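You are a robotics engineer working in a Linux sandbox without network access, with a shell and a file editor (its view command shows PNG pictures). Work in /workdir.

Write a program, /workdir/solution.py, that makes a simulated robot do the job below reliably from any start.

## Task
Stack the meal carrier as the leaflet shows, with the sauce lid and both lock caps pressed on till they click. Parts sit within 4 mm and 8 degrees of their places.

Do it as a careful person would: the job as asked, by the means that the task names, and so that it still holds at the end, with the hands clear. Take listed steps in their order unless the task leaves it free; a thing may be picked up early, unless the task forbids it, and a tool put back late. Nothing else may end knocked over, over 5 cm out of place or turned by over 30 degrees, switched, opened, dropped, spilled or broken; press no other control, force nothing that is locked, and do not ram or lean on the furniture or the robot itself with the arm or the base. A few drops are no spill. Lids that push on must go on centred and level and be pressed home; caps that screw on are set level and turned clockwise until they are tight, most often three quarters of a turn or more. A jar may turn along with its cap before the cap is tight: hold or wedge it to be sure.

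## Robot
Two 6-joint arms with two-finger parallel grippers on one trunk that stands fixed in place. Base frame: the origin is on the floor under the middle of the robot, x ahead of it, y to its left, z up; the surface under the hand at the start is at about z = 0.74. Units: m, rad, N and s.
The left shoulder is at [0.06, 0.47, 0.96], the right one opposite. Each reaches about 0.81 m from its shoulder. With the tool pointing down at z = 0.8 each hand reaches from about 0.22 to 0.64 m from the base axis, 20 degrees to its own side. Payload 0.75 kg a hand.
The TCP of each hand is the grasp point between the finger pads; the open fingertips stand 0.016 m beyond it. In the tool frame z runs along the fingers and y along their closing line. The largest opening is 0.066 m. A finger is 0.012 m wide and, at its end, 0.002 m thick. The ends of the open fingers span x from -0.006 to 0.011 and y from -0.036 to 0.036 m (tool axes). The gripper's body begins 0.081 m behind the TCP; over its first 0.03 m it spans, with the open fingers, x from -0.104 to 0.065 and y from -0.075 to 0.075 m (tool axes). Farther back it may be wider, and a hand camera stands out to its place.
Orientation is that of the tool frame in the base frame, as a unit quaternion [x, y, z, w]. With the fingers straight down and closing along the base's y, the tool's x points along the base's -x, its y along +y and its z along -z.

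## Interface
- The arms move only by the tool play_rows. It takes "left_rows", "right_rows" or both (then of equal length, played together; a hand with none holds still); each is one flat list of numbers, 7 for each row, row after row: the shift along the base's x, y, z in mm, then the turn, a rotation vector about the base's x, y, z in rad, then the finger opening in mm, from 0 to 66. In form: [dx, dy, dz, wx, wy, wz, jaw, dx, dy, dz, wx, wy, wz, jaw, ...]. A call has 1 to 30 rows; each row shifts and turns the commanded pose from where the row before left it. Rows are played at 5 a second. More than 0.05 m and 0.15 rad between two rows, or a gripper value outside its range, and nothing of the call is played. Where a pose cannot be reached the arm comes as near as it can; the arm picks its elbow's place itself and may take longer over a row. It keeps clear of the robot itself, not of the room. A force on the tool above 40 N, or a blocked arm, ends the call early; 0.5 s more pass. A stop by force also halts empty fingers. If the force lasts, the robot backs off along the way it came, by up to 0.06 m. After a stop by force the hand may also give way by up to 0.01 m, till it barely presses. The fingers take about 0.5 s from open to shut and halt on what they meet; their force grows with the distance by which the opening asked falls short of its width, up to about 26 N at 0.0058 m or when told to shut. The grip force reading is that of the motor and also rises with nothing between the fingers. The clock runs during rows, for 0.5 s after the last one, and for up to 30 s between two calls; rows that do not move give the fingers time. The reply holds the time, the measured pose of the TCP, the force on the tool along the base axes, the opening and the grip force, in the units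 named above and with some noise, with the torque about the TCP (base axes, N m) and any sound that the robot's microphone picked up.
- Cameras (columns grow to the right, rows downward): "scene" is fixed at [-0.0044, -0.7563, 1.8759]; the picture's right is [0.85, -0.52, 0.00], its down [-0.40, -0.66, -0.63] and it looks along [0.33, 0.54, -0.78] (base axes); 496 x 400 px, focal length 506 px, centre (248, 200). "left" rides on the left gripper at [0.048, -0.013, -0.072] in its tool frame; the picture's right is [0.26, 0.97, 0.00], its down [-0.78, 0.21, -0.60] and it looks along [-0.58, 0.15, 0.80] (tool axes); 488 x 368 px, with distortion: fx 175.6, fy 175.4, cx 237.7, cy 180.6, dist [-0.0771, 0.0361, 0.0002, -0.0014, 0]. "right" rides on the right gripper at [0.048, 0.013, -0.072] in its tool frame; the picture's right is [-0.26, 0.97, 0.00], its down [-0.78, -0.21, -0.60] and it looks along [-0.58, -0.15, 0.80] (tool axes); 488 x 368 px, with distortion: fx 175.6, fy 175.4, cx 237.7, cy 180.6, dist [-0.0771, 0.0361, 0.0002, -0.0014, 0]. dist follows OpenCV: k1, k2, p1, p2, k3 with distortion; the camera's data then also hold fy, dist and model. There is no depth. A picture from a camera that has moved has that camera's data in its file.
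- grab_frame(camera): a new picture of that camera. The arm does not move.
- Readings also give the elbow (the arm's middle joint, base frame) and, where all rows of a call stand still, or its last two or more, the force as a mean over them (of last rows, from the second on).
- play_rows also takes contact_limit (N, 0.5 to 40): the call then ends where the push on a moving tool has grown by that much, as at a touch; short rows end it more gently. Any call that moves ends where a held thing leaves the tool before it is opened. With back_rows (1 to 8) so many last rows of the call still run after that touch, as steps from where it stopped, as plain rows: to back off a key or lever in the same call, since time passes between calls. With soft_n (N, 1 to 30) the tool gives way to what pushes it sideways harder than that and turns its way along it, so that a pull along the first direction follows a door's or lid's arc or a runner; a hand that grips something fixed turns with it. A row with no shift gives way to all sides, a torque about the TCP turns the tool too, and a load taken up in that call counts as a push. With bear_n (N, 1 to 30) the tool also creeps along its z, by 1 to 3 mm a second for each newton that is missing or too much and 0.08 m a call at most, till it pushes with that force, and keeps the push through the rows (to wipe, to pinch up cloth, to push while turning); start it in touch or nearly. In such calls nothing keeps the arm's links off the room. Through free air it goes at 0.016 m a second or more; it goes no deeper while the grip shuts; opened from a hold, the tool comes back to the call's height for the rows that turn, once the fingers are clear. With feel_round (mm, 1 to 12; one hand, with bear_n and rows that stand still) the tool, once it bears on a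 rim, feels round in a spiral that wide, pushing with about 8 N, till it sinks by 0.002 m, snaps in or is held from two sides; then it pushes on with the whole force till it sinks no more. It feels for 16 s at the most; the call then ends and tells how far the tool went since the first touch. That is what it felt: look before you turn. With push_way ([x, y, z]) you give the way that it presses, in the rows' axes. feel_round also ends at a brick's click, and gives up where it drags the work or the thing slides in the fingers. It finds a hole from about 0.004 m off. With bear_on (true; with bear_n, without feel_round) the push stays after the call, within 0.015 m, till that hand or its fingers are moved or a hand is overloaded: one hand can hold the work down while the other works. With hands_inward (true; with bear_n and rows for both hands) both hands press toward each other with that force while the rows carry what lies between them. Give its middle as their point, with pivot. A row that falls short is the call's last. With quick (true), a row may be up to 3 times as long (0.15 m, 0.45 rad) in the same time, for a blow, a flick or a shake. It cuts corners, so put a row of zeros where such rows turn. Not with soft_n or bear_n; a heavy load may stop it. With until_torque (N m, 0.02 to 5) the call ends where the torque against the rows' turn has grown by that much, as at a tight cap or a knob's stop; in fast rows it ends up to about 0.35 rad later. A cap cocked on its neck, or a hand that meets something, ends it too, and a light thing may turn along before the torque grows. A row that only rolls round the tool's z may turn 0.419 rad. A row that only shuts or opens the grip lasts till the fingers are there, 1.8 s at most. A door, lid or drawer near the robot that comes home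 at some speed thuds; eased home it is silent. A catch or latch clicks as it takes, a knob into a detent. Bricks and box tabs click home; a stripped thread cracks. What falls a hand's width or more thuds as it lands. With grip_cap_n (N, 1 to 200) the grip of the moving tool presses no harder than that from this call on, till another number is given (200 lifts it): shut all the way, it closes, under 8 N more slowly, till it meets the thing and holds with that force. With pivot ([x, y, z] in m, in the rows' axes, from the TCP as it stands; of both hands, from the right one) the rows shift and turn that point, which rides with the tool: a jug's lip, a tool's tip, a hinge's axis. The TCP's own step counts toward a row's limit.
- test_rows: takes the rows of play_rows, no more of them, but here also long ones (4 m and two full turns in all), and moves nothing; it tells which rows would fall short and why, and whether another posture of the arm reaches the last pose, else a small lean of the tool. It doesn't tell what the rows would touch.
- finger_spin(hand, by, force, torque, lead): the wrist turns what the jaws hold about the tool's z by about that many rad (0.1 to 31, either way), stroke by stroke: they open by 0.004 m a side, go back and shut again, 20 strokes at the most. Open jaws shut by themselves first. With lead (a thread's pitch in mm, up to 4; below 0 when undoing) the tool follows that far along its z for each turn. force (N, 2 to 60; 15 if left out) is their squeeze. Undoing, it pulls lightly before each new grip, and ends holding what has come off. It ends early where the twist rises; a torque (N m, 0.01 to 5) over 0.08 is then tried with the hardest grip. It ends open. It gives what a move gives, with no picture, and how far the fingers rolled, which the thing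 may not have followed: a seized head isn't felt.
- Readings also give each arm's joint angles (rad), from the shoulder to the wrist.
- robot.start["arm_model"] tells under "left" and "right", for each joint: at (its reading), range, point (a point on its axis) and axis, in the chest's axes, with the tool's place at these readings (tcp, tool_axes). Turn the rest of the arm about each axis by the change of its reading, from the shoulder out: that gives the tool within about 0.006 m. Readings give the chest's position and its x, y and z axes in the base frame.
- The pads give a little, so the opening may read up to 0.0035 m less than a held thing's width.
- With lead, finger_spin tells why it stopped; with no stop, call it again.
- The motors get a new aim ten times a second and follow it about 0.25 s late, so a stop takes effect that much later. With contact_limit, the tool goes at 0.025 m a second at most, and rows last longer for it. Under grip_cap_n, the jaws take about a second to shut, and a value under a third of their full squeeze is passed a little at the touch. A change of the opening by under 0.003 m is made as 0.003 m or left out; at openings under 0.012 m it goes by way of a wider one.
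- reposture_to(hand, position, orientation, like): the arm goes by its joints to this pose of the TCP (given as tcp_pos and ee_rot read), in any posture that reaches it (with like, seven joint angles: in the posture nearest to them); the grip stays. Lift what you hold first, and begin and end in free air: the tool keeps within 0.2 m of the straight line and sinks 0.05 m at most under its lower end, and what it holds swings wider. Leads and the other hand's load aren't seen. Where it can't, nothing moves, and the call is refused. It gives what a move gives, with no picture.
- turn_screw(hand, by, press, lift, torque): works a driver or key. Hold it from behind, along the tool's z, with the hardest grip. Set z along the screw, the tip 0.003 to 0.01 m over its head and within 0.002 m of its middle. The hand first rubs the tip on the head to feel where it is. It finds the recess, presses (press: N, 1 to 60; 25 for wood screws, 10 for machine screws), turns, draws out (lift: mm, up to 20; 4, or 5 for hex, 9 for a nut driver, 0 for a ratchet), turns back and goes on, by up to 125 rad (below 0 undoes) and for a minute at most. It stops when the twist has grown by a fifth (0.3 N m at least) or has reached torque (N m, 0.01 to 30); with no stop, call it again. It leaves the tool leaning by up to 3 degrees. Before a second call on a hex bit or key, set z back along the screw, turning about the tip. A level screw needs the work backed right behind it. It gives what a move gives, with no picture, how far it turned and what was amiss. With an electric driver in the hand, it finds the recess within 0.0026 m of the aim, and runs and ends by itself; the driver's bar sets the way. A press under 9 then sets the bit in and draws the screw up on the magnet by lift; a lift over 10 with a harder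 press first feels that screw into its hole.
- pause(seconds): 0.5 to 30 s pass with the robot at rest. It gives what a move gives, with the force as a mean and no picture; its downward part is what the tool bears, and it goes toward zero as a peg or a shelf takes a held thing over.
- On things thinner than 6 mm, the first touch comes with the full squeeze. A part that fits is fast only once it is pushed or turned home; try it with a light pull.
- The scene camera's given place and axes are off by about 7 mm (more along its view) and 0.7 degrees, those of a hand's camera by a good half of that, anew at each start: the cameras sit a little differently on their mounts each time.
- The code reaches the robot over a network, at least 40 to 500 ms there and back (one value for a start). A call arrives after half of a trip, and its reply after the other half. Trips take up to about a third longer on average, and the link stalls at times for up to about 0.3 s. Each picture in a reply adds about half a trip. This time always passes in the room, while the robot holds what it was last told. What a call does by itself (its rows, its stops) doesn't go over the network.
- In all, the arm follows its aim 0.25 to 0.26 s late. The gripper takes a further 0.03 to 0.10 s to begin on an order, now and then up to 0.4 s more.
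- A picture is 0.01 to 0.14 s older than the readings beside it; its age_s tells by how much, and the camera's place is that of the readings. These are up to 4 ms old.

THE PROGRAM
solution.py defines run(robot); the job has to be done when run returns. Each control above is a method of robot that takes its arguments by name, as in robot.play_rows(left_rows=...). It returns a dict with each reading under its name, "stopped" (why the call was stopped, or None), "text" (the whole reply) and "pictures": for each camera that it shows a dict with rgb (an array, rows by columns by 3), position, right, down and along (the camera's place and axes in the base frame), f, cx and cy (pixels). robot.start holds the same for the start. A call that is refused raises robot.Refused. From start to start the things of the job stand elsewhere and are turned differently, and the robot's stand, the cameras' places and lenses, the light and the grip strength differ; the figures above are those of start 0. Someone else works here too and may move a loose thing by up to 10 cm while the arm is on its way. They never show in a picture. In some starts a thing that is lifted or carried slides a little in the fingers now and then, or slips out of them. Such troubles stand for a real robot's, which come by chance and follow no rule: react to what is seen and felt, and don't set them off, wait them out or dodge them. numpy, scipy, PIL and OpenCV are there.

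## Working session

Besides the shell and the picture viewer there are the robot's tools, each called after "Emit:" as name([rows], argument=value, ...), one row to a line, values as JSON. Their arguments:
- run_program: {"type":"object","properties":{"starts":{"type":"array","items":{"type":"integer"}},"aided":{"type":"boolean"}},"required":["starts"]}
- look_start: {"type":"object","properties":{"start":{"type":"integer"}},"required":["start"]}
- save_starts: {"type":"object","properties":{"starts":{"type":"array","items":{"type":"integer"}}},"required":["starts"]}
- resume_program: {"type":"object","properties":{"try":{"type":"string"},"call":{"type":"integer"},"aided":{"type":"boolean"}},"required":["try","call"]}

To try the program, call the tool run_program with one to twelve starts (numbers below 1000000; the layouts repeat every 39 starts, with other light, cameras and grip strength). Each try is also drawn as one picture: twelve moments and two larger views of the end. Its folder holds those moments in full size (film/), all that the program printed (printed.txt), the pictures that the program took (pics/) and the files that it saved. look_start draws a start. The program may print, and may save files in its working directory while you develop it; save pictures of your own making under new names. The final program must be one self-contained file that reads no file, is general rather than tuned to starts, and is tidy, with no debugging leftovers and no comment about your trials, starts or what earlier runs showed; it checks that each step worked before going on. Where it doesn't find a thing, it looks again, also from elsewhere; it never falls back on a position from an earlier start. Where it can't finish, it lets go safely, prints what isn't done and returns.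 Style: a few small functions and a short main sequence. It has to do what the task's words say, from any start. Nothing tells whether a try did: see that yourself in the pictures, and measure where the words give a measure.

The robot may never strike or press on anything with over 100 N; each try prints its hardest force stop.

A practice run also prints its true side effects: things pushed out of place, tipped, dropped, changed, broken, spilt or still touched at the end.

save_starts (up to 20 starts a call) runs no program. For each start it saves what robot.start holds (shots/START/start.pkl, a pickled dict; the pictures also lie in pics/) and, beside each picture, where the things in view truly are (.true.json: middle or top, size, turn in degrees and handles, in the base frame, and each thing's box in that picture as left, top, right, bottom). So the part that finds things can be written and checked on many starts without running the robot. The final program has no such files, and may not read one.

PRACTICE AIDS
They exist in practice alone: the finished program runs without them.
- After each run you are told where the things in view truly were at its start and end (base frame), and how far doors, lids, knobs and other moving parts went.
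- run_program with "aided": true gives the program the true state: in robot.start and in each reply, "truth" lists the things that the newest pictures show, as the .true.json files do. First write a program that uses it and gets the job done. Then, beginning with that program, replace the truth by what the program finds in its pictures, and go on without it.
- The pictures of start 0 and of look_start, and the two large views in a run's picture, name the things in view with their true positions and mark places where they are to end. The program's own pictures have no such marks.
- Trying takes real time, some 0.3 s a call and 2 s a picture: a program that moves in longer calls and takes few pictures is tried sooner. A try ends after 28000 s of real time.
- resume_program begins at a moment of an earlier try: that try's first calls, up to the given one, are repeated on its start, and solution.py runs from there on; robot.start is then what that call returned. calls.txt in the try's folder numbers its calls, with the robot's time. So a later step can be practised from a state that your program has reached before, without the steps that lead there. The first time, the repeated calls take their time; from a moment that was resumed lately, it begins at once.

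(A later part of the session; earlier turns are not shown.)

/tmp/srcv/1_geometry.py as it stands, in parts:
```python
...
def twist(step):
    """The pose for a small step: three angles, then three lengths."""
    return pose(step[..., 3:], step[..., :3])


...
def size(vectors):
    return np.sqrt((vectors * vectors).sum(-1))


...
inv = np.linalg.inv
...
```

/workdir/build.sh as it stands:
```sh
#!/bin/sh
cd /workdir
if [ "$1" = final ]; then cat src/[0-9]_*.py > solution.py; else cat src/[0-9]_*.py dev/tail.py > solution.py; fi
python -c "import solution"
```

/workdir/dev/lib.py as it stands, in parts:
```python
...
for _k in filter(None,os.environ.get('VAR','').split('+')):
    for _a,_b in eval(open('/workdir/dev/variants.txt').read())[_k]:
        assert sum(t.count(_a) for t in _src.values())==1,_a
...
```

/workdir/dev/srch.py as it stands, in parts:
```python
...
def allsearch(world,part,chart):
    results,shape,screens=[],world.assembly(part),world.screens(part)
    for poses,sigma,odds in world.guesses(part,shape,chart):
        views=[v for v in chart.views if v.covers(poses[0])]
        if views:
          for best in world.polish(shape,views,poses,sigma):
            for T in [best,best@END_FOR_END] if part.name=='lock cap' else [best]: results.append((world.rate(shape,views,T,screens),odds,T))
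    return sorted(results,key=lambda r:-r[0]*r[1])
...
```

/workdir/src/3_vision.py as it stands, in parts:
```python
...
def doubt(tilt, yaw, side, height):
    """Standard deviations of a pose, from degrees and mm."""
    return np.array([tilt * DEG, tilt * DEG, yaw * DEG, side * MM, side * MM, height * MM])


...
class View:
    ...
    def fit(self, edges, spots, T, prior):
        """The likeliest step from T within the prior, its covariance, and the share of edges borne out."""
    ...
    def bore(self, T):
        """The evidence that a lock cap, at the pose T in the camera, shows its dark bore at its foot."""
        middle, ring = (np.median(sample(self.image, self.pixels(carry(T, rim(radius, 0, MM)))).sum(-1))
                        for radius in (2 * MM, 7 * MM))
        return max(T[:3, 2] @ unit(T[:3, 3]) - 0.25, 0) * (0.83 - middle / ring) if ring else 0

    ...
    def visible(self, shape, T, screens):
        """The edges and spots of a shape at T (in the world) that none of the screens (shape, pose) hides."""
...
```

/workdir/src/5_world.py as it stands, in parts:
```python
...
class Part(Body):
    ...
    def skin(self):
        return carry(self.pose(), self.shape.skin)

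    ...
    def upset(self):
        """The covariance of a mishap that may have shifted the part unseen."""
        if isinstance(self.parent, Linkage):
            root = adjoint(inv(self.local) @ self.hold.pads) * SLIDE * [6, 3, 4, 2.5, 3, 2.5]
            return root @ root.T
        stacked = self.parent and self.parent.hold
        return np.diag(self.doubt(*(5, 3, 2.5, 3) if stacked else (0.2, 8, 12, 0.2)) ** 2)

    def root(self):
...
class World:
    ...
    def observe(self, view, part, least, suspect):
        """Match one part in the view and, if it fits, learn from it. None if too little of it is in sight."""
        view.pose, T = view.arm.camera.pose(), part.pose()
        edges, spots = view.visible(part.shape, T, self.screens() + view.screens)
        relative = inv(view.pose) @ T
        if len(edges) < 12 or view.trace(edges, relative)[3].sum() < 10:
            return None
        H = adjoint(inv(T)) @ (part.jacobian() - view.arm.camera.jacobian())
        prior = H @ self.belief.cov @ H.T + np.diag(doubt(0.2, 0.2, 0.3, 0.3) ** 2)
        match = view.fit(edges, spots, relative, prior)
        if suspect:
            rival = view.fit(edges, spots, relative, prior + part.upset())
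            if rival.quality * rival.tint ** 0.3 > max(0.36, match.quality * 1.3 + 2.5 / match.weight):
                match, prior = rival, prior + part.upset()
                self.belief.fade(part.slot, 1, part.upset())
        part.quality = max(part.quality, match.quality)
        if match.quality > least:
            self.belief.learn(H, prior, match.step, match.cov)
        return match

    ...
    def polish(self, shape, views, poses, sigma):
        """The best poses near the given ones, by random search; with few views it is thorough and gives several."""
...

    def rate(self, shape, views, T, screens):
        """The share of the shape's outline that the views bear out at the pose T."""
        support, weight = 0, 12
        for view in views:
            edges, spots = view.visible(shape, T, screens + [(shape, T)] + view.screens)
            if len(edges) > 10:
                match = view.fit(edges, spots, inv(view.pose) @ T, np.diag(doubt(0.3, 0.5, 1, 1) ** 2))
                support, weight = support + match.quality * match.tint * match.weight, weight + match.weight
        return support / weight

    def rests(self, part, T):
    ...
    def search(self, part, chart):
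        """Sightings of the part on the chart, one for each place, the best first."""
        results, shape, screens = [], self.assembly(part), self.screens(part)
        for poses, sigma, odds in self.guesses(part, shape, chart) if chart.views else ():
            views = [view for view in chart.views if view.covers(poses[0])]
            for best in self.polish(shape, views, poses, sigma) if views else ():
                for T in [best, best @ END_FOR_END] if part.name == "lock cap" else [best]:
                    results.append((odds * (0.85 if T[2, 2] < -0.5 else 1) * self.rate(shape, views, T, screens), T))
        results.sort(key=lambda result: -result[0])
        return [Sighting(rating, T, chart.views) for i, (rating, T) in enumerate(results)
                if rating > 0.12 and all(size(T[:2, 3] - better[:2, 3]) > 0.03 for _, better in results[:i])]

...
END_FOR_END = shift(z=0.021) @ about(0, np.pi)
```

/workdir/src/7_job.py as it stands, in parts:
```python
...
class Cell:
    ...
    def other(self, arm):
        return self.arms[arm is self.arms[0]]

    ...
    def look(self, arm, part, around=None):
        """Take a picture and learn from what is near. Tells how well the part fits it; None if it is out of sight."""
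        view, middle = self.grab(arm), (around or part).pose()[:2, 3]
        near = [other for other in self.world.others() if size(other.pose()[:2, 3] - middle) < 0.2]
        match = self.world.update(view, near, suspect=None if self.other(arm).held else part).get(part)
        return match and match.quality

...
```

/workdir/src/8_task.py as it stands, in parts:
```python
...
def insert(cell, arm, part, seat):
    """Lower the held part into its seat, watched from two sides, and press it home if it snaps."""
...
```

View /workdir/v/dbg.png

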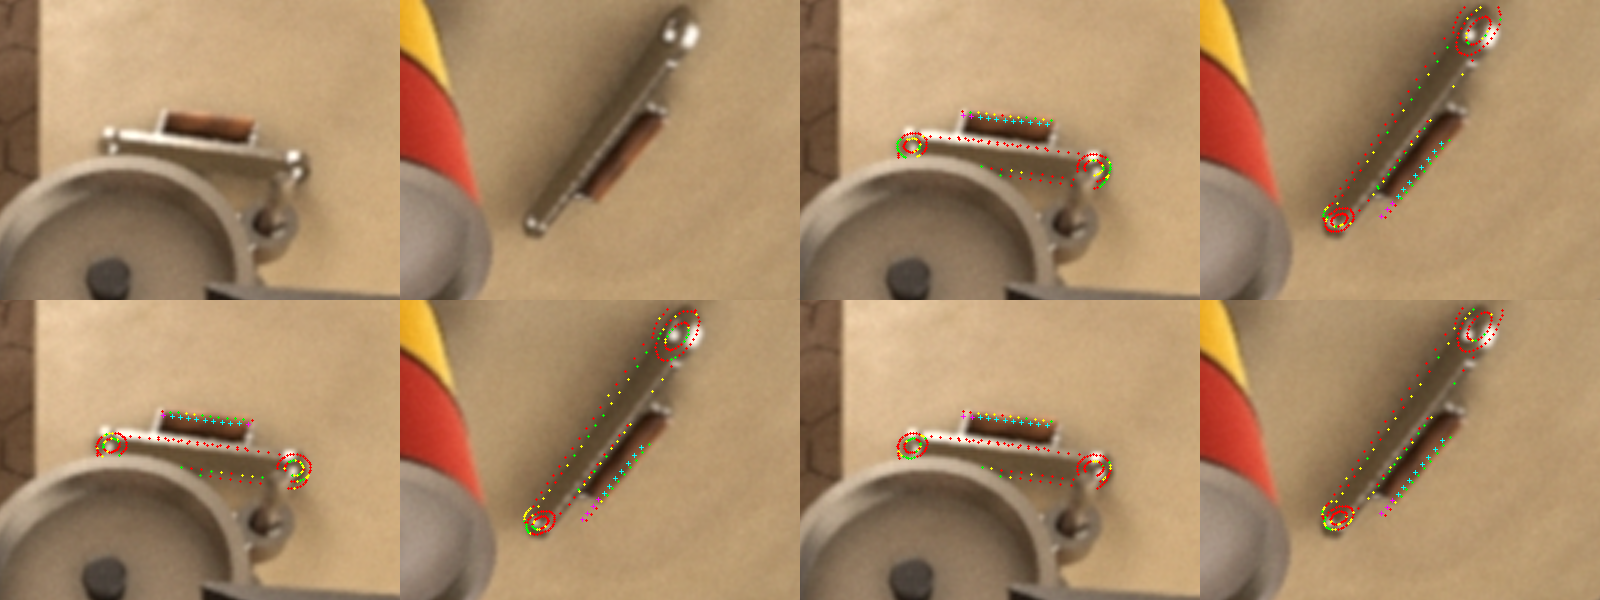

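```bash
cd /workdir; cat > /tmp/e.py <<'EOF'
import sys
sys.path.insert(0,'/workdir/dev'); from ed import sub
sub(5,'''        return np.diag(self.doubt(*(5, 3, 2.5, 3) if stacked else (0.2, 8, 12, 0.2)) ** 2)
''','''        raised = 4 if self.radius < 0.03 else 0.2     # a small part may stand on the board's edge
        return np.diag(self.doubt(*(5, 3, 2.5, 3) if stacked else (raised, 8, 12, raised)) ** 2)
''')
sub(5,'''        if suspect:
            rival''','''        watched = isinstance(part.parent, Linkage) and part.parent is not view.arm
        if suspect and (match.quality < 0.23 or not watched):
            rival''')
sub(7,'''suspect=None if self.other(arm).held else part)''','''suspect=part)''')
sub(5,'''    def rate(self, shape, views, T, screens):
        """The share of the shape's outline that the views bear out at the pose T."""
        support, weight = 0, 12
        for view in views:
            edges, spots = view.visible(shape, T, screens + [(shape, T)] + view.screens)
            if len(edges) > 10:
                match = view.fit(edges, spots, inv(view.pose) @ T, np.diag(doubt(0.3, 0.5, 1, 1) ** 2))
                support, weight = support + match.quality * match.tint * match.weight, weight + match.weight
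        return support / weight
''','''    def matches(self, shape, views, T, screens):
        """For each view that shows the shape at about the pose T: the view, the match, and the pose in its camera."""
        for view in views:
            edges, spots = view.visible(shape, T, screens + [(shape, T)] + view.screens)
            if len(edges) > 10:
                match = view.fit(edges, spots, inv(view.pose) @ T, np.diag(doubt(0.3, 0.5, 1, 1) ** 2))
                yield view, match, inv(view.pose) @ T @ twist(match.step)

    def rate(self, shape, views, T, screens):
        """The share of the shape's outline that the views bear out at the pose T."""
        matches = [match for _, match, _ in self.matches(shape, views, T, screens)]
        return sum(m.quality * m.tint * m.weight for m in matches) / (12 + sum(m.weight for m in matches))

    def right_way_round(self, shape, views, T, screens):
        """The pose T of a lock cap, turned end for end if its bore shows at the wrong end."""
        evidence = [view.bore(S) - view.bore(S @ END_FOR_END) for view, _, S in self.matches(shape, views, T, screens)]
        return T if sum(evidence) + 0.03 * T[2, 2] > 0 else T @ END_FOR_END
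''')
sub(5,'''            for best in self.polish(shape, views, poses, sigma) if views else ():
                for T in [best, best @ END_FOR_END] if part.name == "lock cap" else [best]:
                    results.append((odds * (0.85 if T[2, 2] < -0.5 else 1) * self.rate(shape, views, T, screens), T))
''','''            for T in self.polish(shape, views, poses, sigma) if views else ():
                T = self.right_way_round(shape, views, T, screens) if part.name == "lock cap" else T
                results.append((odds * self.rate(shape, views, T, screens), T))
''')
sub('/workdir/dev/srch.py','''[best,best@END_FOR_END] if part.name=='lock cap' else [best]''','''[world.right_way_round(shape,views,best,screens)] if part.name=='lock cap' else [best]''')
EOF
python /tmp/e.py; python dev/dbg.py 028_start22:480,482,484,494,498,505 026_start84:467,470,478,481 027_start16:474; for a in "593 596" "668 672" "571 575" "562 566" "745 749"; do python dev/srch.py 028_start22 'lock cap#1' $a | head -6; done
```

```text
28_start22 480 lock cap 0.6515771782154935 (array([-3.2, -6.8, -8.4]), 0, 0)
28_start22 482 lock cap 0.6015768655812015 (array([-3.5, -7.1, -3.3]), 1, 0)
28_start22 484 lock cap 0.5784009196913107 (array([-4. , -6.9, -1.3]), 1, 0)
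28_start22 494 lock cap 0.3878093497186449 (array([-4.1, -4.9,  0.3]), 5, 11)
28_start22 498 lock cap 0.10087380245767578 (array([-7.4, -4.2, -5.7]), 0, 12)
28_start22 505 lock cap 0.3757143594019149 (array([-3.9, -4.6, -0.2]), 0, 13)
26_start84 467 handle 0.3043396029821465 (array([-5.2, -5.3, -1. ]), 3, 13)
26_start84 470 handle 0.30915439331972777 (array([-5.7, -5.4, -1.3]), 0, 13)
26_start84 478 handle 0.22402274030506122 (array([-6. , -6.8, -3. ]), 3, 19)
26_start84 481 handle 0.3036521120969902 (array([-6.6, -5.5, -3.9]), 0, 15)
27_start16 474 lock cap 0.43852608731281434 (array([0.3, 1.7, 2.8]), 2, 8)
last [ 0.2743 -0.221   0.7447] None [([0.396, 0.033, 0.935], 0, -3.0), ([0.278, -0.215, 0.75], 180, 118.0)]
4.6 s
0.57 x1.00 [ 271. -221.  761.] tilt 180 [ 0. -0. -1.]
0.57 x1.00 [ 271. -221.  761.] tilt 180 [ 0. -0. -1.]
0.57 x1.00 [ 271. -221.  761.] tilt 180 [ 0. -0. -1.]
0.35 x0.95 [ 280. -212.  750.] tilt 90 [-0.76 -0.65 -0.  ]
last [ 0.3257 -0.2163  0.74  ] None [([0.396, 0.033, 0.935], 0, -3.0), ([0.329, -0.208, 0.75], 180, 114.0)]
4.4 s
0.49 x1.00 [ 324. -211.  761.] tilt 180 [ 0. -0. -1.]
0.48 x1.00 [ 323. -212.  761.] tilt 180 [ 0. -0. -1.]
0.47 x1.00 [ 324. -212.  761.] tilt 180 [ 0. -0. -1.]
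0.28 x0.95 [ 319. -202.  750.] tilt 90 [ 0.52 -0.85  0.  ]
last [ 0.3248 -0.217   0.74  ] None [([0.396, 0.033, 0.935], 0, -3.0), ([0.321, -0.218, 0.749], 89, -42.0)]
3.1 s
0.27 x0.95 [ 324. -215.  750.] tilt 90 [-0.51 -0.86 -0.  ]
0.26 x0.95 [ 320. -213.  750.] tilt 90 [-0.34 -0.94  0.  ]
0.22 x0.95 [ 322. -214.  750.] tilt 90 [-0.45 -0.89 -0.  ]
0.19 x1.00 [ 313. -222.  740.] tilt 0 [0. 0. 1.]
last [ 0.3248 -0.217   0.74  ] None [([0.396, 0.033, 0.935], 0, -3.0), ([0.321, -0.218, 0.749], 89, -42.0)]
2.5 s
0.45 x0.95 [ 322. -216.  750.] tilt 90 [-0.6 -0.8  0. ]
0.31 x0.95 [ 307. -230.  750.] tilt 90 [0.78 0.63 0.  ]
0.24 x1.00 [ 321. -227.  740.] tilt 0 [0. 0. 1.]
0.25 x0.95 [ 307. -231.  750.] tilt 90 [0.87 0.5  0.  ]
last [ 0.3289 -0.2175  0.74  ] None [([0.396, 0.033, 0.935], 0, -3.0), ([0.335, -0.212, 0.75], 180, 124.0)]
4.0 s
0.58 x1.00 [ 329. -217.  761.] tilt 180 [ 0. -0. -1.]
0.58 x1.00 [ 329. -218.  761.] tilt 180 [ 0. -0. -1.]
0.57 x1.00 [ 329. -218.  761.] tilt 180 [ 0. -0. -1.]
0.37 x0.95 [ 328. -227.  750.] tilt 90 [0.19 0.98 0.  ]
```

```bash
cd /workdir; for r in 025_start1 026_start113 026_start95 027_start113 028_start113; do echo $r; grep -E "search lock cap|find lock cap" runs/$r/log.txt | cut -c1-120; done; cat dev/sv.py
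```

```text
025_start1
  38   64.0   search lock cap 0.39 [559 -277 749]
  38   64.0   search lock cap 0.37 [690 -345 750]
 510  938.9 find lock cap
 515  952.4   search lock cap 0.41 [671 -345 750]
 531  983.8 find lock cap
 535  990.4   search lock cap 0.37 [415 -280 750]
 552 1022.9 find lock cap
 556 1032.6   search lock cap 0.56 [412 -243 740]
026_start113
  38   61.2   search lock cap 0.39 [524 -517 740]
  38   61.2   search lock cap 0.35 [524 -467 750]
 471  809.2 find lock cap
 476  823.3   search lock cap 0.23 [513 -458 750]
 493  860.0   search lock cap 0.39 [188 269 750]
 497  872.2   search lock cap 0.20 [207 280 750]
 500  880.2 find lock cap
 504  889.2   search lock cap 0.38 [162 177 750]
 504  889.2 find lock cap
 507  899.1 find lock cap
 510  904.9 find lock cap
 513  910.6 find lock cap
026_start95
  38   62.9   search lock cap 0.33 [584 -507 740]
  38   62.9   search lock cap 0.27 [484 -456 741]
 497  900.5 find lock cap
 502  916.3   search lock cap 0.25 [479 -456 740]
 519  962.2   search lock cap 0.29 [480 -445 750]
 524  981.0   search lock cap 0.26 [471 -452 750]
 527  990.7 find lock cap
 531 1001.5   search lock cap 0.39 [480 -446 750]
 531 1001.5 find lock cap
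 535 1016.1   search lock cap 0.41 [480 -447 750]
 552 1049.3 find lock cap
 556 1057.7   search lock cap 0.47 [394 -241 740]
027_start113
  38   61.3   search lock cap 0.33 [525 -516 740] t0 0.33 [524 -447 750] t90
  38   61.3   search lock cap 0.33 [522 -442 759] t90 0.15 [248 328 750] t90
028_start113
  38   61.2   search lock cap 0.34 [526 -518 740] t0 0.32 [527 -449 750] t90
  38   61.2   search lock cap 0.32 [527 -469 750] t90 0.21 [303 -54 750] t90
 483  832.3 find lock cap
 488  846.8   search lock cap 0.47 [527 -448 750] t90 0.26 [603 -321 750] t90
 504  883.4 find lock cap
 508  896.9   search lock cap 0.54 [404 -221 740] t0 0.24 [302 -53 913] t11
"""offline survey test on the 019 logs"""
from lib import *
NAMES={'blue pot':'blue carrier pot','yellow pot':'yellow carrier pot','red pot':'red carrier pot','lid':'carrier lid','frame':'carrier frame','handle':'carrier handle','leaflet':'meal carrier leaflet','board':'drying board','divider':'pot divider'}
def load(i): return pickle.load(open('/workdir/data/%d.pkl'%i,'rb'))
def err(p,T):
    c=[t for t in T if t['name']==NAMES.get(p.name,p.name)]
    if not c: return 'none'
    X=p.pose();m=carry(X,(p.shape.skin.min(0)+p.shape.skin.max(0))[None]/2)[0] if p.name=='lock cap' else X[:3,3]
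    t=min(c,key=lambda t:size(m[:2]-t['centre'][:2]))
    return ((m[:2]-t['centre'][:2])/MM).round().astype(int).tolist()+([round((yaw_of(X)/DEG-t['yaw']+90)%180-90)] if p.shape.turns else [])+(['tilt %d/%d'%(tilt_of(X)/DEG,t['tilt'])] if t['tilt'] or tilt_of(X)>.03 else [])
def good(p,T):
    e=err(p,T)
    return e!='none' and max(map(abs,e[:2]))<12 and not isinstance(e[-1],str) and (len(e)<3 or abs(e[2])<4)
class Rb: pass
def do(run):
    T,P=load(run);rb=Rb();rb.start=P[0][1];cell=Cell(rb);list_parts(cell.world);t0=time.time();out=[]
    def sweep(cell,arm):
        V=[]
        for e in P:
            if arm.side==e[0]:
                arm.read(e[1]);V.append(View(arm,e[2]))
        return V
    Cell.find=lambda c,p:print('MISSING',p.name);Cell.sweep=sweep;Arm.line=Arm.follow=lambda *a,**k:True
    s0=ORIG
    def search(w,p,c,*a,**k):
        r=s0(w,p,c,*a,**k);p.r=r[0][0] if r else 0;return r
    World.search=search
    cell.survey()
    print(run,' '.join('%s:%02d%s'%(p.name[:2]+p.name[-1],p.r*100,'' if good(p,T) else '!%s'%err(p,T)) for p in cell.world.parts if hasattr(p,'r')),'%.0fs'%(time.time()-t0),flush=True)
    return cell
ORIG=World.search
if __name__=='__main__':
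    R=sorted(glob.glob('/workdir/runs/019_*'))
    for i in eval(sys.argv[1]): do(i)
```

```bash
cd /workdir; cat > /tmp/e.py <<'EOF'
import sys
sys.path.insert(0,'/workdir/dev'); from ed import sub
sub(5,'''        self.known, self.snapped, self.quality = False, False, 0
''','''        self.small = size(shape.skin[:, :2]).max() < 0.03
        self.known, self.snapped, self.quality = False, False, 0
''')
sub(5,'''raised = 4 if self.radius < 0.03 else''','''raised = 4 if self.small else''')
sub(5,'''if part.known and part.radius < 0.03:''','''if part.known and part.small:''')
EOF
python /tmp/e.py; (for a in "028_start113 lock\ cap#1 484 488" "028_start113 lock\ cap#1 505 508" "026_start95 lock\ cap#1 528 531" "026_start95 lock\ cap#1 532 535"  "025_start1 lock\ cap#1 511 515" "025_start1 lock\ cap#1 532 535"; do eval python dev/srch.py $a | head -4; done) & python dev/sv.py "[17,22]"; wait
```

```text
last [ 0.5279 -0.4693  0.7471] None [([0.248, 0.027, 0.935], 0, 179.0), ([0.527, -0.452, 0.749], 89, -179.0)]
7.0 s
0.49 x0.95 [ 527. -448.  750.] tilt 90 [ 0.03 -1.    0.  ]
0.26 x1.00 [ 523. -459.  740.] tilt 0 [0. 0. 1.]
last [ 0.4029 -0.2218  0.7382] None [([0.248, 0.027, 0.935], 0, 179.0), ([0.401, -0.215, 0.75], 0, -156.0)]
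3.6 s
0.55 x1.00 [ 402. -220.  740.] tilt 0 [0. 0. 1.]
0.55 x1.00 [ 402. -220.  740.] tilt 0 [0. 0. 1.]
last [ 0.4708 -0.4522  0.7499] None [([0.389, 0.001, 0.935], 0, 44.0), ([0.478, -0.455, 0.749], 89, 1.0)]
5.0 s
0.43 x0.95 [ 481. -445.  750.] tilt 90 [-0.09 -1.   -0.  ]
0.42 x0.95 [ 480. -447.  750.] tilt 90 [-0.12 -0.99  0.  ]
last [ 0.4709 -0.4522  0.7499] None [([0.389, 0.001, 0.935], 0, 44.0), ([0.478, -0.455, 0.749], 89, 1.0)]
4.2 s
0.43 x0.95 [ 481. -447.  750.] tilt 90 [-0.11 -0.99  0.  ]
0.43 x0.95 [ 481. -445.  750.] tilt 90 [-0.09 -1.   -0.  ]
last [ 0.6896 -0.3443  0.7487] None [([0.375, 0.009, 0.935], 0, -81.0), ([0.678, -0.341, 0.749], 89, -88.0)]
5.9 s
0.44 x0.95 [ 671. -344.  750.] tilt 90 [0.99 0.12 0.  ]
0.25 x0.95 [ 640. -275.  750.] tilt 90 [-0.99  0.14  0.  ]
last [ 0.4102 -0.2772  0.7452] None [([0.375, 0.009, 0.935], 0, -81.0), ([0.403, -0.273, 0.749], 89, 69.0)]
4.7 s
0.44 x0.95 [ 416. -280.  750.] tilt 90 [-0.93  0.36 -0.  ]
0.37 x0.95 [ 415. -281.  750.] tilt 90 [-0.9   0.44  0.  ]
17 let:54 blt:45 yet:47 ret:48 lid:62 lid:61 lid:54 fre:59 bod:60 hae:51 sab:47 sad:66 lop:37 lop:31![2, 1, 'tilt 90/89'] 70s
22 let:58 blt:51 yet:51 ret:46 lid:72 lid:70 lid:68 fre:56 bod:49 hae:45 sab:50 sad:55 lop:44 lop:30 74s
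```

```bash
cd /workdir; ./build.sh
```

```text
(no output)
```

Emit:
run_program(starts=[26,28,29,30,32,33,34,37,38], aided=true)

```text
start 26: the program ran to its end; ended at 937 s after 564 calls; force stops 0; side effects: none; picture: runs/029_start26/film.png
truly, at the start (base frame, m): carrier frame middle [0.539, -0.052, 0.839], turned 81.0 degrees; blue carrier pot middle [0.328, 0.116, 0.767], turned -84.0 degrees; yellow carrier pot middle [0.563, 0.141, 0.767], turned 167.0 degrees; red carrier pot middle [0.399, 0.334, 0.767], turned 46.0 degrees; carrier lid middle [0.288, -0.152, 0.748], turned -85.0 degrees; carrier lid middle [0.583, -0.264, 0.748], turned 84.0 degrees; carrier lid middle [0.369, -0.387, 0.748], turned -75.0 degrees; pot divider middle [0.614, -0.444, 0.766], turned -89.0 degrees; sauce tub middle [0.468, -0.186, 0.754], turned -19.0 degrees; carrier handle middle [0.406, -0.118, 0.762], turned -90.0 degrees; sauce lid middle [0.294, -0.514, 0.745], turned -110.0 degrees; lock cap middle [0.49, -0.581, 0.75], turned 75.0 degrees; lock cap middle [0.524, -0.511, 0.759], turned -49.0 degrees; drying board middle [0.564, -0.445, 0.751], turned -89.0 degrees
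truly, at the end (base frame, m): carrier frame middle [0.313, 0.002, 0.839], turned 163.0 degrees; blue carrier pot middle [0.314, 0.002, 0.772], turned 163.0 degrees; yellow carrier pot middle [0.314, 0.001, 0.829], turned 163.0 degrees; red carrier pot middle [0.314, 0.002, 0.886], turned 163.0 degrees; carrier lid middle [0.314, 0.003, 0.794], turned -61.0 degrees; carrier lid middle [0.314, 0.002, 0.851], turned 51.0 degrees; carrier lid middle [0.315, 0.003, 0.908], turned 117.0 degrees; carrier handle middle [0.313, 0.002, 0.938], turned -17.0 degrees; lock cap middle [0.245, 0.022, 0.935], turned 11.0 degrees; lock cap middle [0.381, -0.019, 0.935], turned -125.0 degrees; drying board middle [0.564, -0.445, 0.751], turned -89.0 degrees; white pizza box lid flap middle [0.4, -0.725, 0.741], turned to 0.0 degrees (shut 90.0, open 0.0)
truly, parts that move: white pizza box lid flap turns from 90 (shut) to 0 (open) degrees: 0 at the start, 0 to 0 on the way, 0 at the end; white pizza box right lid wing turns from 90 (shut) to 0 (open) degrees: 0 at the start, 0 to 0 on the way, 0 at the end; white pizza box left lid wing turns from 90 (shut) to 0 (open) degrees: 0 at the start, 0 to 0 on the way, 0 at the end; white pizza box lid turns from 90 (shut) to 0 (open) degrees: 0 at the start, 0 to 0 on the way, 0 at the end
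lid: it slipped out of the fingers

start 28: the program ran to its end; ended at 1088 s after 579 calls; force stops 0; side effects: none; picture: runs/029_start28/film.png
truly, at the start (base frame, m): carrier frame middle [0.564, 0.003, 0.839], turned 2.0 degrees; blue carrier pot middle [0.333, 0.185, 0.767], turned -89.0 degrees; yellow carrier pot middle [0.547, 0.18, 0.767], turned -152.0 degrees; red carrier pot middle [0.462, 0.355, 0.767], turned -180.0 degrees; carrier lid middle [0.345, -0.233, 0.748], turned -105.0 degrees; carrier lid middle [0.526, -0.147, 0.748], turned 179.0 degrees; carrier lid middle [0.357, -0.39, 0.748], turned -82.0 degrees; pot divider middle [0.573, -0.357, 0.766], turned -92.0 degrees; sauce tub middle [0.772, -0.339, 0.754], turned 114.0 degrees; carrier handle middle [0.393, -0.018, 0.762], turned -106.0 degrees; sauce lid middle [0.653, -0.487, 0.745], turned 65.0 degrees; lock cap middle [0.492, -0.479, 0.75], turned -141.0 degrees; lock cap middle [0.631, -0.174, 0.75], turned 1.0 degrees; drying board middle [0.523, -0.355, 0.751], turned -92.0 degrees
truly, at the end (base frame, m): carrier frame middle [0.327, 0.002, 0.839], turned 4.0 degrees; blue carrier pot middle [0.328, 0.002, 0.772], turned 4.0 degrees; yellow carrier pot middle [0.327, 0.001, 0.829], turned -176.0 degrees; red carrier pot middle [0.327, 0.001, 0.886], turned 4.0 degrees; carrier lid middle [0.326, 0.0, 0.908], turned 121.0 degrees; carrier lid middle [0.326, 0.001, 0.851], turned -74.0 degrees; carrier lid middle [0.328, 0.002, 0.794], turned -167.0 degrees; carrier handle middle [0.572, 0.29, 0.75], turned -151.0 degrees; lock cap middle [0.492, -0.479, 0.75], turned -141.0 degrees; lock cap middle [0.631, -0.174, 0.75], turned 1.0 degrees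; drying board middle [0.523, -0.355, 0.751], turned -92.0 degrees; white pizza box lid flap middle [0.45, -0.675, 0.741], turned to 0.0 degrees (shut 90.0, open 0.0)
truly, parts that move: white pizza box lid flap turns from 90 (shut) to 0 (open) degrees: 0 at the start, 0 to 0 on the way, 0 at the end; white pizza box lid turns from 90 (shut) to 0 (open) degrees: 0 at the start, 0 to 0 on the way, 0 at the end; white pizza box right lid wing turns from 90 (shut) to 0 (open) degrees: 0 at the start, 0 to 0 on the way, 0 at the end; white pizza box left lid wing turns from 90 (shut) to 0 (open) degrees: 0 at the start, 0 to 0 on the way, 0 at the end
handle: it is not where it was
blue pot: it does not seem to sit right
yellow pot: it slipped out of the fingers
handle: it slipped out of the fingers
handle: the handle is nowhere to be seen
handle: the handle is nowhere to be seen
handle: the handle is nowhere to be seen
handle: the handle is nowhere to be seen
Stopped: gave up on the handle. Not stacked: handle, lock cap, lock cap.

start 29: the program ran to its end; ended at 877 s after 510 calls; force stops 0; side effects: none; picture: runs/029_start29/film.png
truly, at the start (base frame, m): carrier frame middle [0.465, -0.063, 0.839], turned -95.0 degrees; blue carrier pot middle [0.353, 0.127, 0.767], turned -92.0 degrees; yellow carrier pot middle [0.539, 0.145, 0.767], turned -71.0 degrees; red carrier pot middle [0.352, 0.352, 0.767], turned -163.0 degrees; carrier lid middle [0.282, -0.129, 0.748], turned 175.0 degrees; carrier lid middle [0.499, -0.235, 0.748], turned -91.0 degrees; carrier lid middle [0.299, -0.452, 0.748], turned 178.0 degrees; pot divider middle [0.519, -0.399, 0.766], turned -94.0 degrees; sauce tub middle [0.405, -0.346, 0.763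], turned 100.0 degrees; carrier handle middle [0.592, -0.069, 0.762], turned -106.0 degrees; sauce lid middle [0.606, -0.229, 0.745], turned -148.0 degrees; lock cap middle [0.632, -0.339, 0.75], turned -132.0 degrees; lock cap middle [0.679, -0.398, 0.75], turned 139.0 degrees; drying board middle [0.469, -0.396, 0.751], turned -94.0 degrees; meal carrier leaflet middle [0.767, -0.055, 0.873], turned -90.0 degrees
truly, at the end (base frame, m): carrier frame middle [0.319, 0.025, 0.839], turned -38.0 degrees; blue carrier pot middle [0.319, 0.023, 0.772], turned 142.0 degrees; yellow carrier pot middle [0.319, 0.024, 0.829], turned 142.0 degrees; red carrier pot middle [0.319, 0.024, 0.886], turned -38.0 degrees; carrier lid middle [0.319, 0.023, 0.851], turned 88.0 degrees; carrier lid middle [0.318, 0.024, 0.908], turned -129.0 degrees; carrier lid middle [0.319, 0.024, 0.794], turned 124.0 degrees; carrier handle middle [0.319, 0.024, 0.938], turned -38.0 degrees; lock cap middle [0.263, 0.068, 0.935], turned -169.0 degrees; lock cap middle [0.375, -0.019, 0.935], turned -140.0 degrees; drying board middle [0.468, -0.396, 0.751], turned -94.0 degrees; white pizza box lid flap middle [0.4, -0.725, 0.741], turned to 0.0 degrees (shut 90.0, open 0.0)
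truly, parts that move: white pizza box lid flap turns from 90 (shut) to 0 (open) degrees: 0 at the start, 0 to 0 on the way, 0 at the end; white pizza box right lid wing turns from 90 (shut) to 0 (open) degrees: 0 at the start, 0 to 0 on the way, 0 at the end; white pizza box lid turns from 90 (shut) to 0 (open) degrees: 0 at the start, 0 to 0 on the way, 0 at the end
lid: it is not where it was

start 30: the program ran to its end; ended at 1051 s after 540 calls; force stops 0; side effects: none; picture: runs/029_start30/film.png
truly, at the start (base frame, m): carrier frame middle [0.507, -0.013, 0.839], turned 2.0 degrees; blue carrier pot middle [0.334, 0.193, 0.767], turned -85.0 degrees; yellow carrier pot middle [0.555, 0.162, 0.767], turned -97.0 degrees; red carrier pot middle [0.414, 0.386, 0.767], turned 2.0 degrees; carrier lid middle [0.348, -0.197, 0.748], turned -92.0 degrees; carrier lid middle [0.533, -0.193, 0.748], turned -99.0 degrees; carrier lid middle [0.349, -0.333, 0.748], turned -89.0 degrees; pot divider middle [0.585, -0.36, 0.766], turned -90.0 degrees; sauce tub middle [0.748, -0.249, 0.754], turned 8.0 degrees; carrier handle middle [0.314, -0.017, 0.762], turned 102.0 degrees; sauce lid middle [0.651, -0.199, 0.745], turned 164.0 degrees; lock cap middle [0.442, -0.311, 0.75], turned 59.0 degrees; lock cap middle [0.389, -0.101, 0.75], turned -66.0 degrees; drying board middle [0.535, -0.36, 0.751], turned -90.0 degrees
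truly, at the end (base frame, m): carrier frame middle [0.317, -0.002, 0.839], turned -1.0 degrees; blue carrier pot middle [0.318, -0.003, 0.772], turned -1.0 degrees; yellow carrier pot middle [0.318, -0.003, 0.829], turned 179.0 degrees; red carrier pot middle [0.318, -0.003, 0.886], turned 179.0 degrees; carrier lid middle [0.318, -0.003, 0.851], turned -150.0 degrees; carrier lid middle [0.318, -0.002, 0.908], turned -24.0 degrees; carrier lid middle [0.318, -0.003, 0.794], turned -180.0 degrees; carrier handle middle [0.317, -0.003, 0.938], turned 179.0 degrees; lock cap middle [0.246, -0.001, 0.935], turned 29.0 degrees; lock cap middle [0.388, -0.003, 0.935], turned -175.0 degrees; drying board middle [0.535, -0.36, 0.751], turned -90.0 degrees; white pizza box lid flap middle [0.45, -0.675, 0.741], turned to 0.0 degrees (shut 90.0, open 0.0)
truly, parts that move: white pizza box lid flap turns from 90 (shut) to 0 (open) degrees: 0 at the start, 0 to 0 on the way, 0 at the end; white pizza box right lid wing turns from 90 (shut) to 0 (open) degrees: 0 at the start, 0 to 0 on the way, 0 at the end; white pizza box lid turns from 90 (shut) to 0 (open) degrees: 0 at the start, 0 to 0 on the way, 0 at the end; white pizza box left lid wing turns from 90 (shut) to 0 (open) degrees: 0 at the start, 0 to 0 on the way, 0 at the end
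handle: it is not where it was

start 32: the program ran to its end; ended at 881 s after 503 calls; force stops 0; side effects: none; picture: runs/029_start32/film.png
truly, at the start (base frame, m): carrier frame middle [0.55, -0.003, 0.839], turned 2.0 degrees; blue carrier pot middle [0.344, 0.218, 0.767], turned -91.0 degrees; yellow carrier pot middle [0.543, 0.162, 0.767], turned -13.0 degrees; red carrier pot middle [0.519, 0.389, 0.767], turned -6.0 degrees; carrier lid middle [0.454, -0.155, 0.748], turned 10.0 degrees; carrier lid middle [0.612, -0.205, 0.748], turned 77.0 degrees; carrier lid middle [0.355, -0.313, 0.748], turned -89.0 degrees; pot divider middle [0.592, -0.372, 0.766], turned -90.0 degrees; sauce tub middle [0.464, -0.363, 0.763], turned -65.0 degrees; carrier handle middle [0.341, -0.001, 0.762], turned -85.0 degrees; sauce lid middle [0.331, -0.486, 0.745], turned -160.0 degrees; lock cap middle [0.519, -0.504, 0.75], turned -180.0 degrees; lock cap middle [0.693, -0.45, 0.75], turned -78.0 degrees; drying board middle [0.542, -0.372, 0.751], turned -90.0 degrees
truly, at the end (base frame, m): carrier frame middle [0.32, -0.002, 0.839], turned -3.0 degrees; blue carrier pot middle [0.32, -0.003, 0.772], turned -3.0 degrees; yellow carrier pot middle [0.321, -0.002, 0.829], turned -3.0 degrees; red carrier pot middle [0.32, -0.002, 0.886], turned -3.0 degrees; carrier lid middle [0.321, -0.003, 0.908], turned -25.0 degrees; carrier lid middle [0.321, -0.002, 0.851], turned 103.0 degrees; carrier lid middle [0.321, -0.003, 0.794], turned 179.0 degrees; carrier handle middle [0.32, -0.002, 0.938], turned 177.0 degrees; lock cap middle [0.249, 0.002, 0.935], turned -50.0 degrees; drying board middle [0.543, -0.372, 0.751], turned -90.0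 degrees; white pizza box lid flap middle [0.45, -0.675, 0.741], turned to 0.0 degrees (shut 90.0, open 0.0)
truly, parts that move: white pizza box lid flap turns from 90 (shut) to 0 (open) degrees: 0 at the start, 0 to 0 on the way, 0 at the end; white pizza box lid turns from 90 (shut) to 0 (open) degrees: 0 at the start, 0 to 0 on the way, 0 at the end; white pizza box right lid wing turns from 90 (shut) to 0 (open) degrees: 0 at the start, 0 to 0 on the way, 0 at the end; white pizza box left lid wing turns from 90 (shut) to 0 (open) degrees: 0 at the start, 0 to 0 on the way, 0 at the end
lid: it is not where it was

start 33: the program ran to its end; ended at 1041 s after 600 calls; force stops 0; side effects: none; picture: runs/029_start33/film.png
truly, at the start (base frame, m): carrier frame middle [0.468, 0.141, 0.839], turned -96.0 degrees; blue carrier pot middle [0.316, 0.41, 0.767], turned -87.0 degrees; yellow carrier pot middle [0.541, 0.331, 0.767], turned 11.0 degrees; red carrier pot middle [0.503, 0.518, 0.767], turned -115.0 degrees; carrier lid middle [0.343, -0.05, 0.748], turned -88.0 degrees; carrier lid middle [0.54, -0.046, 0.748], turned 95.0 degrees; carrier lid middle [0.3, -0.271, 0.748], turned 21.0 degrees; pot divider middle [0.523, -0.228, 0.766], turned -91.0 degrees; sauce tub middle [0.631, 0.074, 0.754], turned -120.0 degrees; carrier handle middle [0.298, 0.145, 0.762], turned 135.0 degrees; sauce lid middle [0.652, -0.146, 0.745], turned -77.0 degrees; lock cap middle [0.411, -0.232, 0.759], turned -20.0 degrees; lock cap middle [0.66, -0.215, 0.75], turned 161.0 degrees; drying board middle [0.473, -0.227, 0.751], turned -91.0 degrees
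truly, at the end (base frame, m): carrier frame middle [0.31, -0.004, 0.839], turned -168.0 degrees; blue carrier pot middle [0.311, -0.005, 0.772], turned 12.0 degrees; yellow carrier pot middle [0.309, -0.004, 0.829], turned 12.0 degrees; red carrier pot middle [0.311, -0.003, 0.886], turned -169.0 degrees; carrier lid middle [0.309, -0.004, 0.851], turned -122.0 degrees; carrier lid middle [0.31, -0.003, 0.908], turned 152.0 degrees; carrier lid middle [0.31, -0.005, 0.794], turned -57.0 degrees; carrier handle middle [0.31, -0.004, 0.938], turned 12.0 degrees; lock cap middle [0.241, -0.018, 0.935], turned -100.0 degrees; lock cap middle [0.38, 0.01, 0.935], turned 142.0 degrees; white pizza box lid flap middle [0.4, -0.525, 0.741], turned to 0.0 degrees (shut 90.0, open 0.0); white pizza box left lid wing middle [0.304, -0.622, 0.741], turned to 0.0 degrees (shut 90.0, open 0.0); white pizza box lid middle [0.4, -0.626, 0.741], turned to 0.0 degrees (shut 90.0, open 0.0); white pizza box right lid wing middle [0.495, -0.622, 0.741], turned to 0.0 degrees (shut 90.0, open 0.0); drying board middle [0.472, -0.227, 0.751], turned -92.0 degrees; white pizza box left back ear middle [0.294, -0.732, 0.741], turned to 0.0 degrees (shut 90.0, open 0.0)
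truly, parts that move: white pizza box lid flap turns from 90 (shut) to 0 (open) degrees: 0 at the start, 0 to 0 on the way, 0 at the end; white pizza box left lid wing turns from 90 (shut) to 0 (open) degrees: 0 at the start, 0 to 0 on the way, 0 at the end; white pizza box lid turns from 90 (shut) to 0 (open) degrees: 0 at the start, 0 to 0 on the way, 0 at the end; white pizza box right lid wing turns from 90 (shut) to 0 (open) degrees: 0 at the start, 0 to 0 on the way, 0 at the end; white pizza box left back ear turns from 90 (shut) to 0 (open) degrees: 0 at the start, 0 to 0 on the way, 0 at the end

start 34: the program ran to its end; ended at 1066 s after 608 calls; force stops 0; side effects: none; picture: runs/029_start34/film.png
truly, at the start (base frame, m): carrier frame middle [0.49, -0.07, 0.839], turned -88.0 degrees; blue carrier pot middle [0.314, 0.141, 0.767], turned -85.0 degrees; yellow carrier pot middle [0.548, 0.126, 0.767], turned -78.0 degrees; red carrier pot middle [0.465, 0.349, 0.767], turned 66.0 degrees; carrier lid middle [0.297, -0.221, 0.748], turned -84.0 degrees; carrier lid middle [0.45, -0.246, 0.748], turned 74.0 degrees; carrier lid middle [0.294, -0.369, 0.748], turned -93.0 degrees; pot divider middle [0.535, -0.41, 0.766], turned -90.0 degrees; sauce tub middle [0.321, -0.526, 0.754], turned -141.0 degrees; carrier handle middle [0.336, -0.051, 0.762], turned -87.0 degrees; sauce lid middle [0.651, -0.357, 0.745], turned -114.0 degrees; lock cap middle [0.57, -0.292, 0.75], turned -24.0 degrees; lock cap middle [0.74, -0.319, 0.75], turned -99.0 degrees; drying board middle [0.485, -0.41, 0.751], turned -90.0 degrees
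truly, at the end (base frame, m): carrier frame middle [0.314, -0.001, 0.839], turned -30.0 degrees; blue carrier pot middle [0.315, -0.001, 0.772], turned -30.0 degrees; yellow carrier pot middle [0.314, 0.0, 0.829], turned 150.0 degrees; red carrier pot middle [0.315, -0.001, 0.886], turned 150.0 degrees; carrier lid middle [0.315, 0.0, 0.851], turned -130.0 degrees; carrier lid middle [0.315, -0.001, 0.908], turned -171.0 degrees; carrier lid middle [0.315, 0.0, 0.794], turned -33.0 degrees; carrier handle middle [0.313, -0.001, 0.938], turned -30.0 degrees; lock cap middle [0.375, -0.036, 0.935], turned 37.0 degrees; lock cap middle [0.252, 0.034, 0.935], turned -84.0 degrees; drying board middle [0.487, -0.41, 0.751], turned -90.0 degrees; white pizza box lid flap middle [0.4, -0.725, 0.741], turned to 0.0 degrees (shut 90.0, open 0.0)
truly, parts that move: white pizza box lid flap turns from 90 (shut) to 0 (open) degrees: 0 at the start, 0 to 0 on the way, 0 at the end; white pizza box right lid wing turns from 90 (shut) to 0 (open) degrees: 0 at the start, 0 to 0 on the way, 0 at the end; white pizza box left lid wing turns from 90 (shut) to 0 (open) degrees: 0 at the start, 0 to 0 on the way, 0 at the end
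lid: it slipped out of the fingers
handle: it slipped out of the fingers

start 37: the program ran to its end; ended at 942 s after 580 calls; force stops 0; side effects: none; picture: runs/029_start37/film.png
truly, at the start (base frame, m): carrier frame middle [0.51, -0.01, 0.839], turned -90.0 degrees; blue carrier pot middle [0.385, 0.189, 0.767], turned -104.0 degrees; yellow carrier pot middle [0.587, 0.198, 0.767], turned -162.0 degrees; red carrier pot middle [0.52, 0.401, 0.767], turned -131.0 degrees; carrier lid middle [0.387, -0.183, 0.748], turned -93.0 degrees; carrier lid middle [0.552, -0.189, 0.748], turned -33.0 degrees; carrier lid middle [0.337, -0.347, 0.748], turned -78.0 degrees; pot divider middle [0.585, -0.36, 0.766], turned -90.0 degrees; sauce tub middle [0.744, -0.347, 0.754], turned -94.0 degrees; carrier handle middle [0.366, -0.001, 0.762], turned -123.0 degrees; sauce lid middle [0.597, -0.473, 0.745], turned 149.0 degrees; lock cap middle [0.31, -0.481, 0.75], turned 60.0 degrees; lock cap middle [0.432, -0.36, 0.75], turned 91.0 degrees; drying board middle [0.535, -0.36, 0.751], turned -90.0 degrees
truly, at the end (base frame, m): carrier frame middle [0.319, 0.011, 0.839], turned -16.0 degrees; blue carrier pot middle [0.32, 0.011, 0.772], turned -16.0 degrees; yellow carrier pot middle [0.318, 0.01, 0.829], turned 164.0 degrees; red carrier pot middle [0.318, 0.01, 0.886], turned 165.0 degrees; carrier lid middle [0.318, 0.01, 0.908], turned -169.0 degrees; carrier lid middle [0.32, 0.011, 0.794], turned 60.0 degrees; carrier lid middle [0.318, 0.01, 0.851], turned -124.0 degrees; carrier handle middle [0.318, 0.01, 0.938], turned -16.0 degrees; lock cap middle [0.25, 0.03, 0.935], turned -16.0 degrees; lock cap middle [0.387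, -0.008, 0.935], turned -70.0 degrees; drying board middle [0.534, -0.36, 0.751], turned -90.0 degrees; white pizza box lid flap middle [0.45, -0.675, 0.741], turned to 0.0 degrees (shut 90.0, open 0.0)
truly, parts that move: white pizza box lid flap turns from 90 (shut) to 0 (open) degrees: 0 at the start, 0 to 0 on the way, 0 at the end; white pizza box left lid wing turns from 90 (shut) to 0 (open) degrees: 0 at the start, 0 to 0 on the way, 0 at the end; white pizza box right lid wing turns from 90 (shut) to 0 (open) degrees: 0 at the start, 0 to 0 on the way, 0 at the end; white pizza box lid turns from 90 (shut) to 0 (open) degrees: 0 at the start, 0 to 0 on the way, 0 at the end
yellow pot: it slipped out of the fingers
handle: it slipped out of the fingers

start 38: the program ran to its end; ended at 1069 s after 585 calls; force stops 0; side effects: none; picture: runs/029_start38/film.png
truly, at the start (base frame, m): carrier frame middle [0.423, -0.087, 0.839], turned -4.0 degrees; blue carrier pot middle [0.331, 0.149, 0.767], turned -114.0 degrees; yellow carrier pot middle [0.548, 0.154, 0.767], turned -167.0 degrees; red carrier pot middle [0.367, 0.34, 0.767], turned 0.0 degrees; carrier lid middle [0.295, -0.256, 0.748], turned -96.0 degrees; carrier lid middle [0.49, -0.235, 0.748], turned -90.0 degrees; carrier lid middle [0.415, -0.484, 0.748], turned 171.0 degrees; pot divider middle [0.659, -0.44, 0.766], turned -115.0 degrees; sauce tub middle [0.621, -0.252, 0.754], turned 132.0 degrees; carrier handle middle [0.264, -0.072, 0.762], turned -87.0 degrees; sauce lid middle [0.594, -0.422, 0.754], turned 135.0 degrees; lock cap middle [0.581, -0.17, 0.75], turned 0.0 degrees; lock cap middle [0.4, -0.308, 0.75], turned 23.0 degrees; drying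 board middle [0.613, -0.419, 0.751], turned -115.0 degrees
truly, at the end (base frame, m): carrier frame middle [0.316, -0.013, 0.839], turned -20.0 degrees; blue carrier pot middle [0.317, -0.012, 0.772], turned -20.0 degrees; yellow carrier pot middle [0.317, -0.013, 0.829], turned 160.0 degrees; red carrier pot middle [0.316, -0.013, 0.886], turned 159.0 degrees; carrier lid middle [0.317, -0.012, 0.794], turned -160.0 degrees; carrier lid middle [0.317, -0.013, 0.851], turned -95.0 degrees; carrier lid middle [0.317, -0.013, 0.908], turned -1.0 degrees; carrier handle middle [0.316, -0.014, 0.938], turned -20.0 degrees; lock cap middle [0.382, -0.038, 0.935], turned -35.0 degrees; lock cap middle [0.249, 0.012, 0.935], turned -102.0 degrees; white pizza box lid flap middle [0.4, -0.725, 0.741], turned to 0.0 degrees (shut 90.0, open 0.0); drying board middle [0.613, -0.42, 0.751], turned -115.0 degrees
truly, parts that move: white pizza box lid flap turns from 90 (shut) to 0 (open) degrees: 0 at the start, 0 to 0 on the way, 0 at the end; white pizza box right lid wing turns from 90 (shut) to 0 (open) degrees: 0 at the start, 0 to 0 on the way, 0 at the end; white pizza box lid turns from 90 (shut) to 0 (open) degrees: 0 at the start, 0 to 0 on the way, 0 at the end
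lid: the frame is not where it was
```

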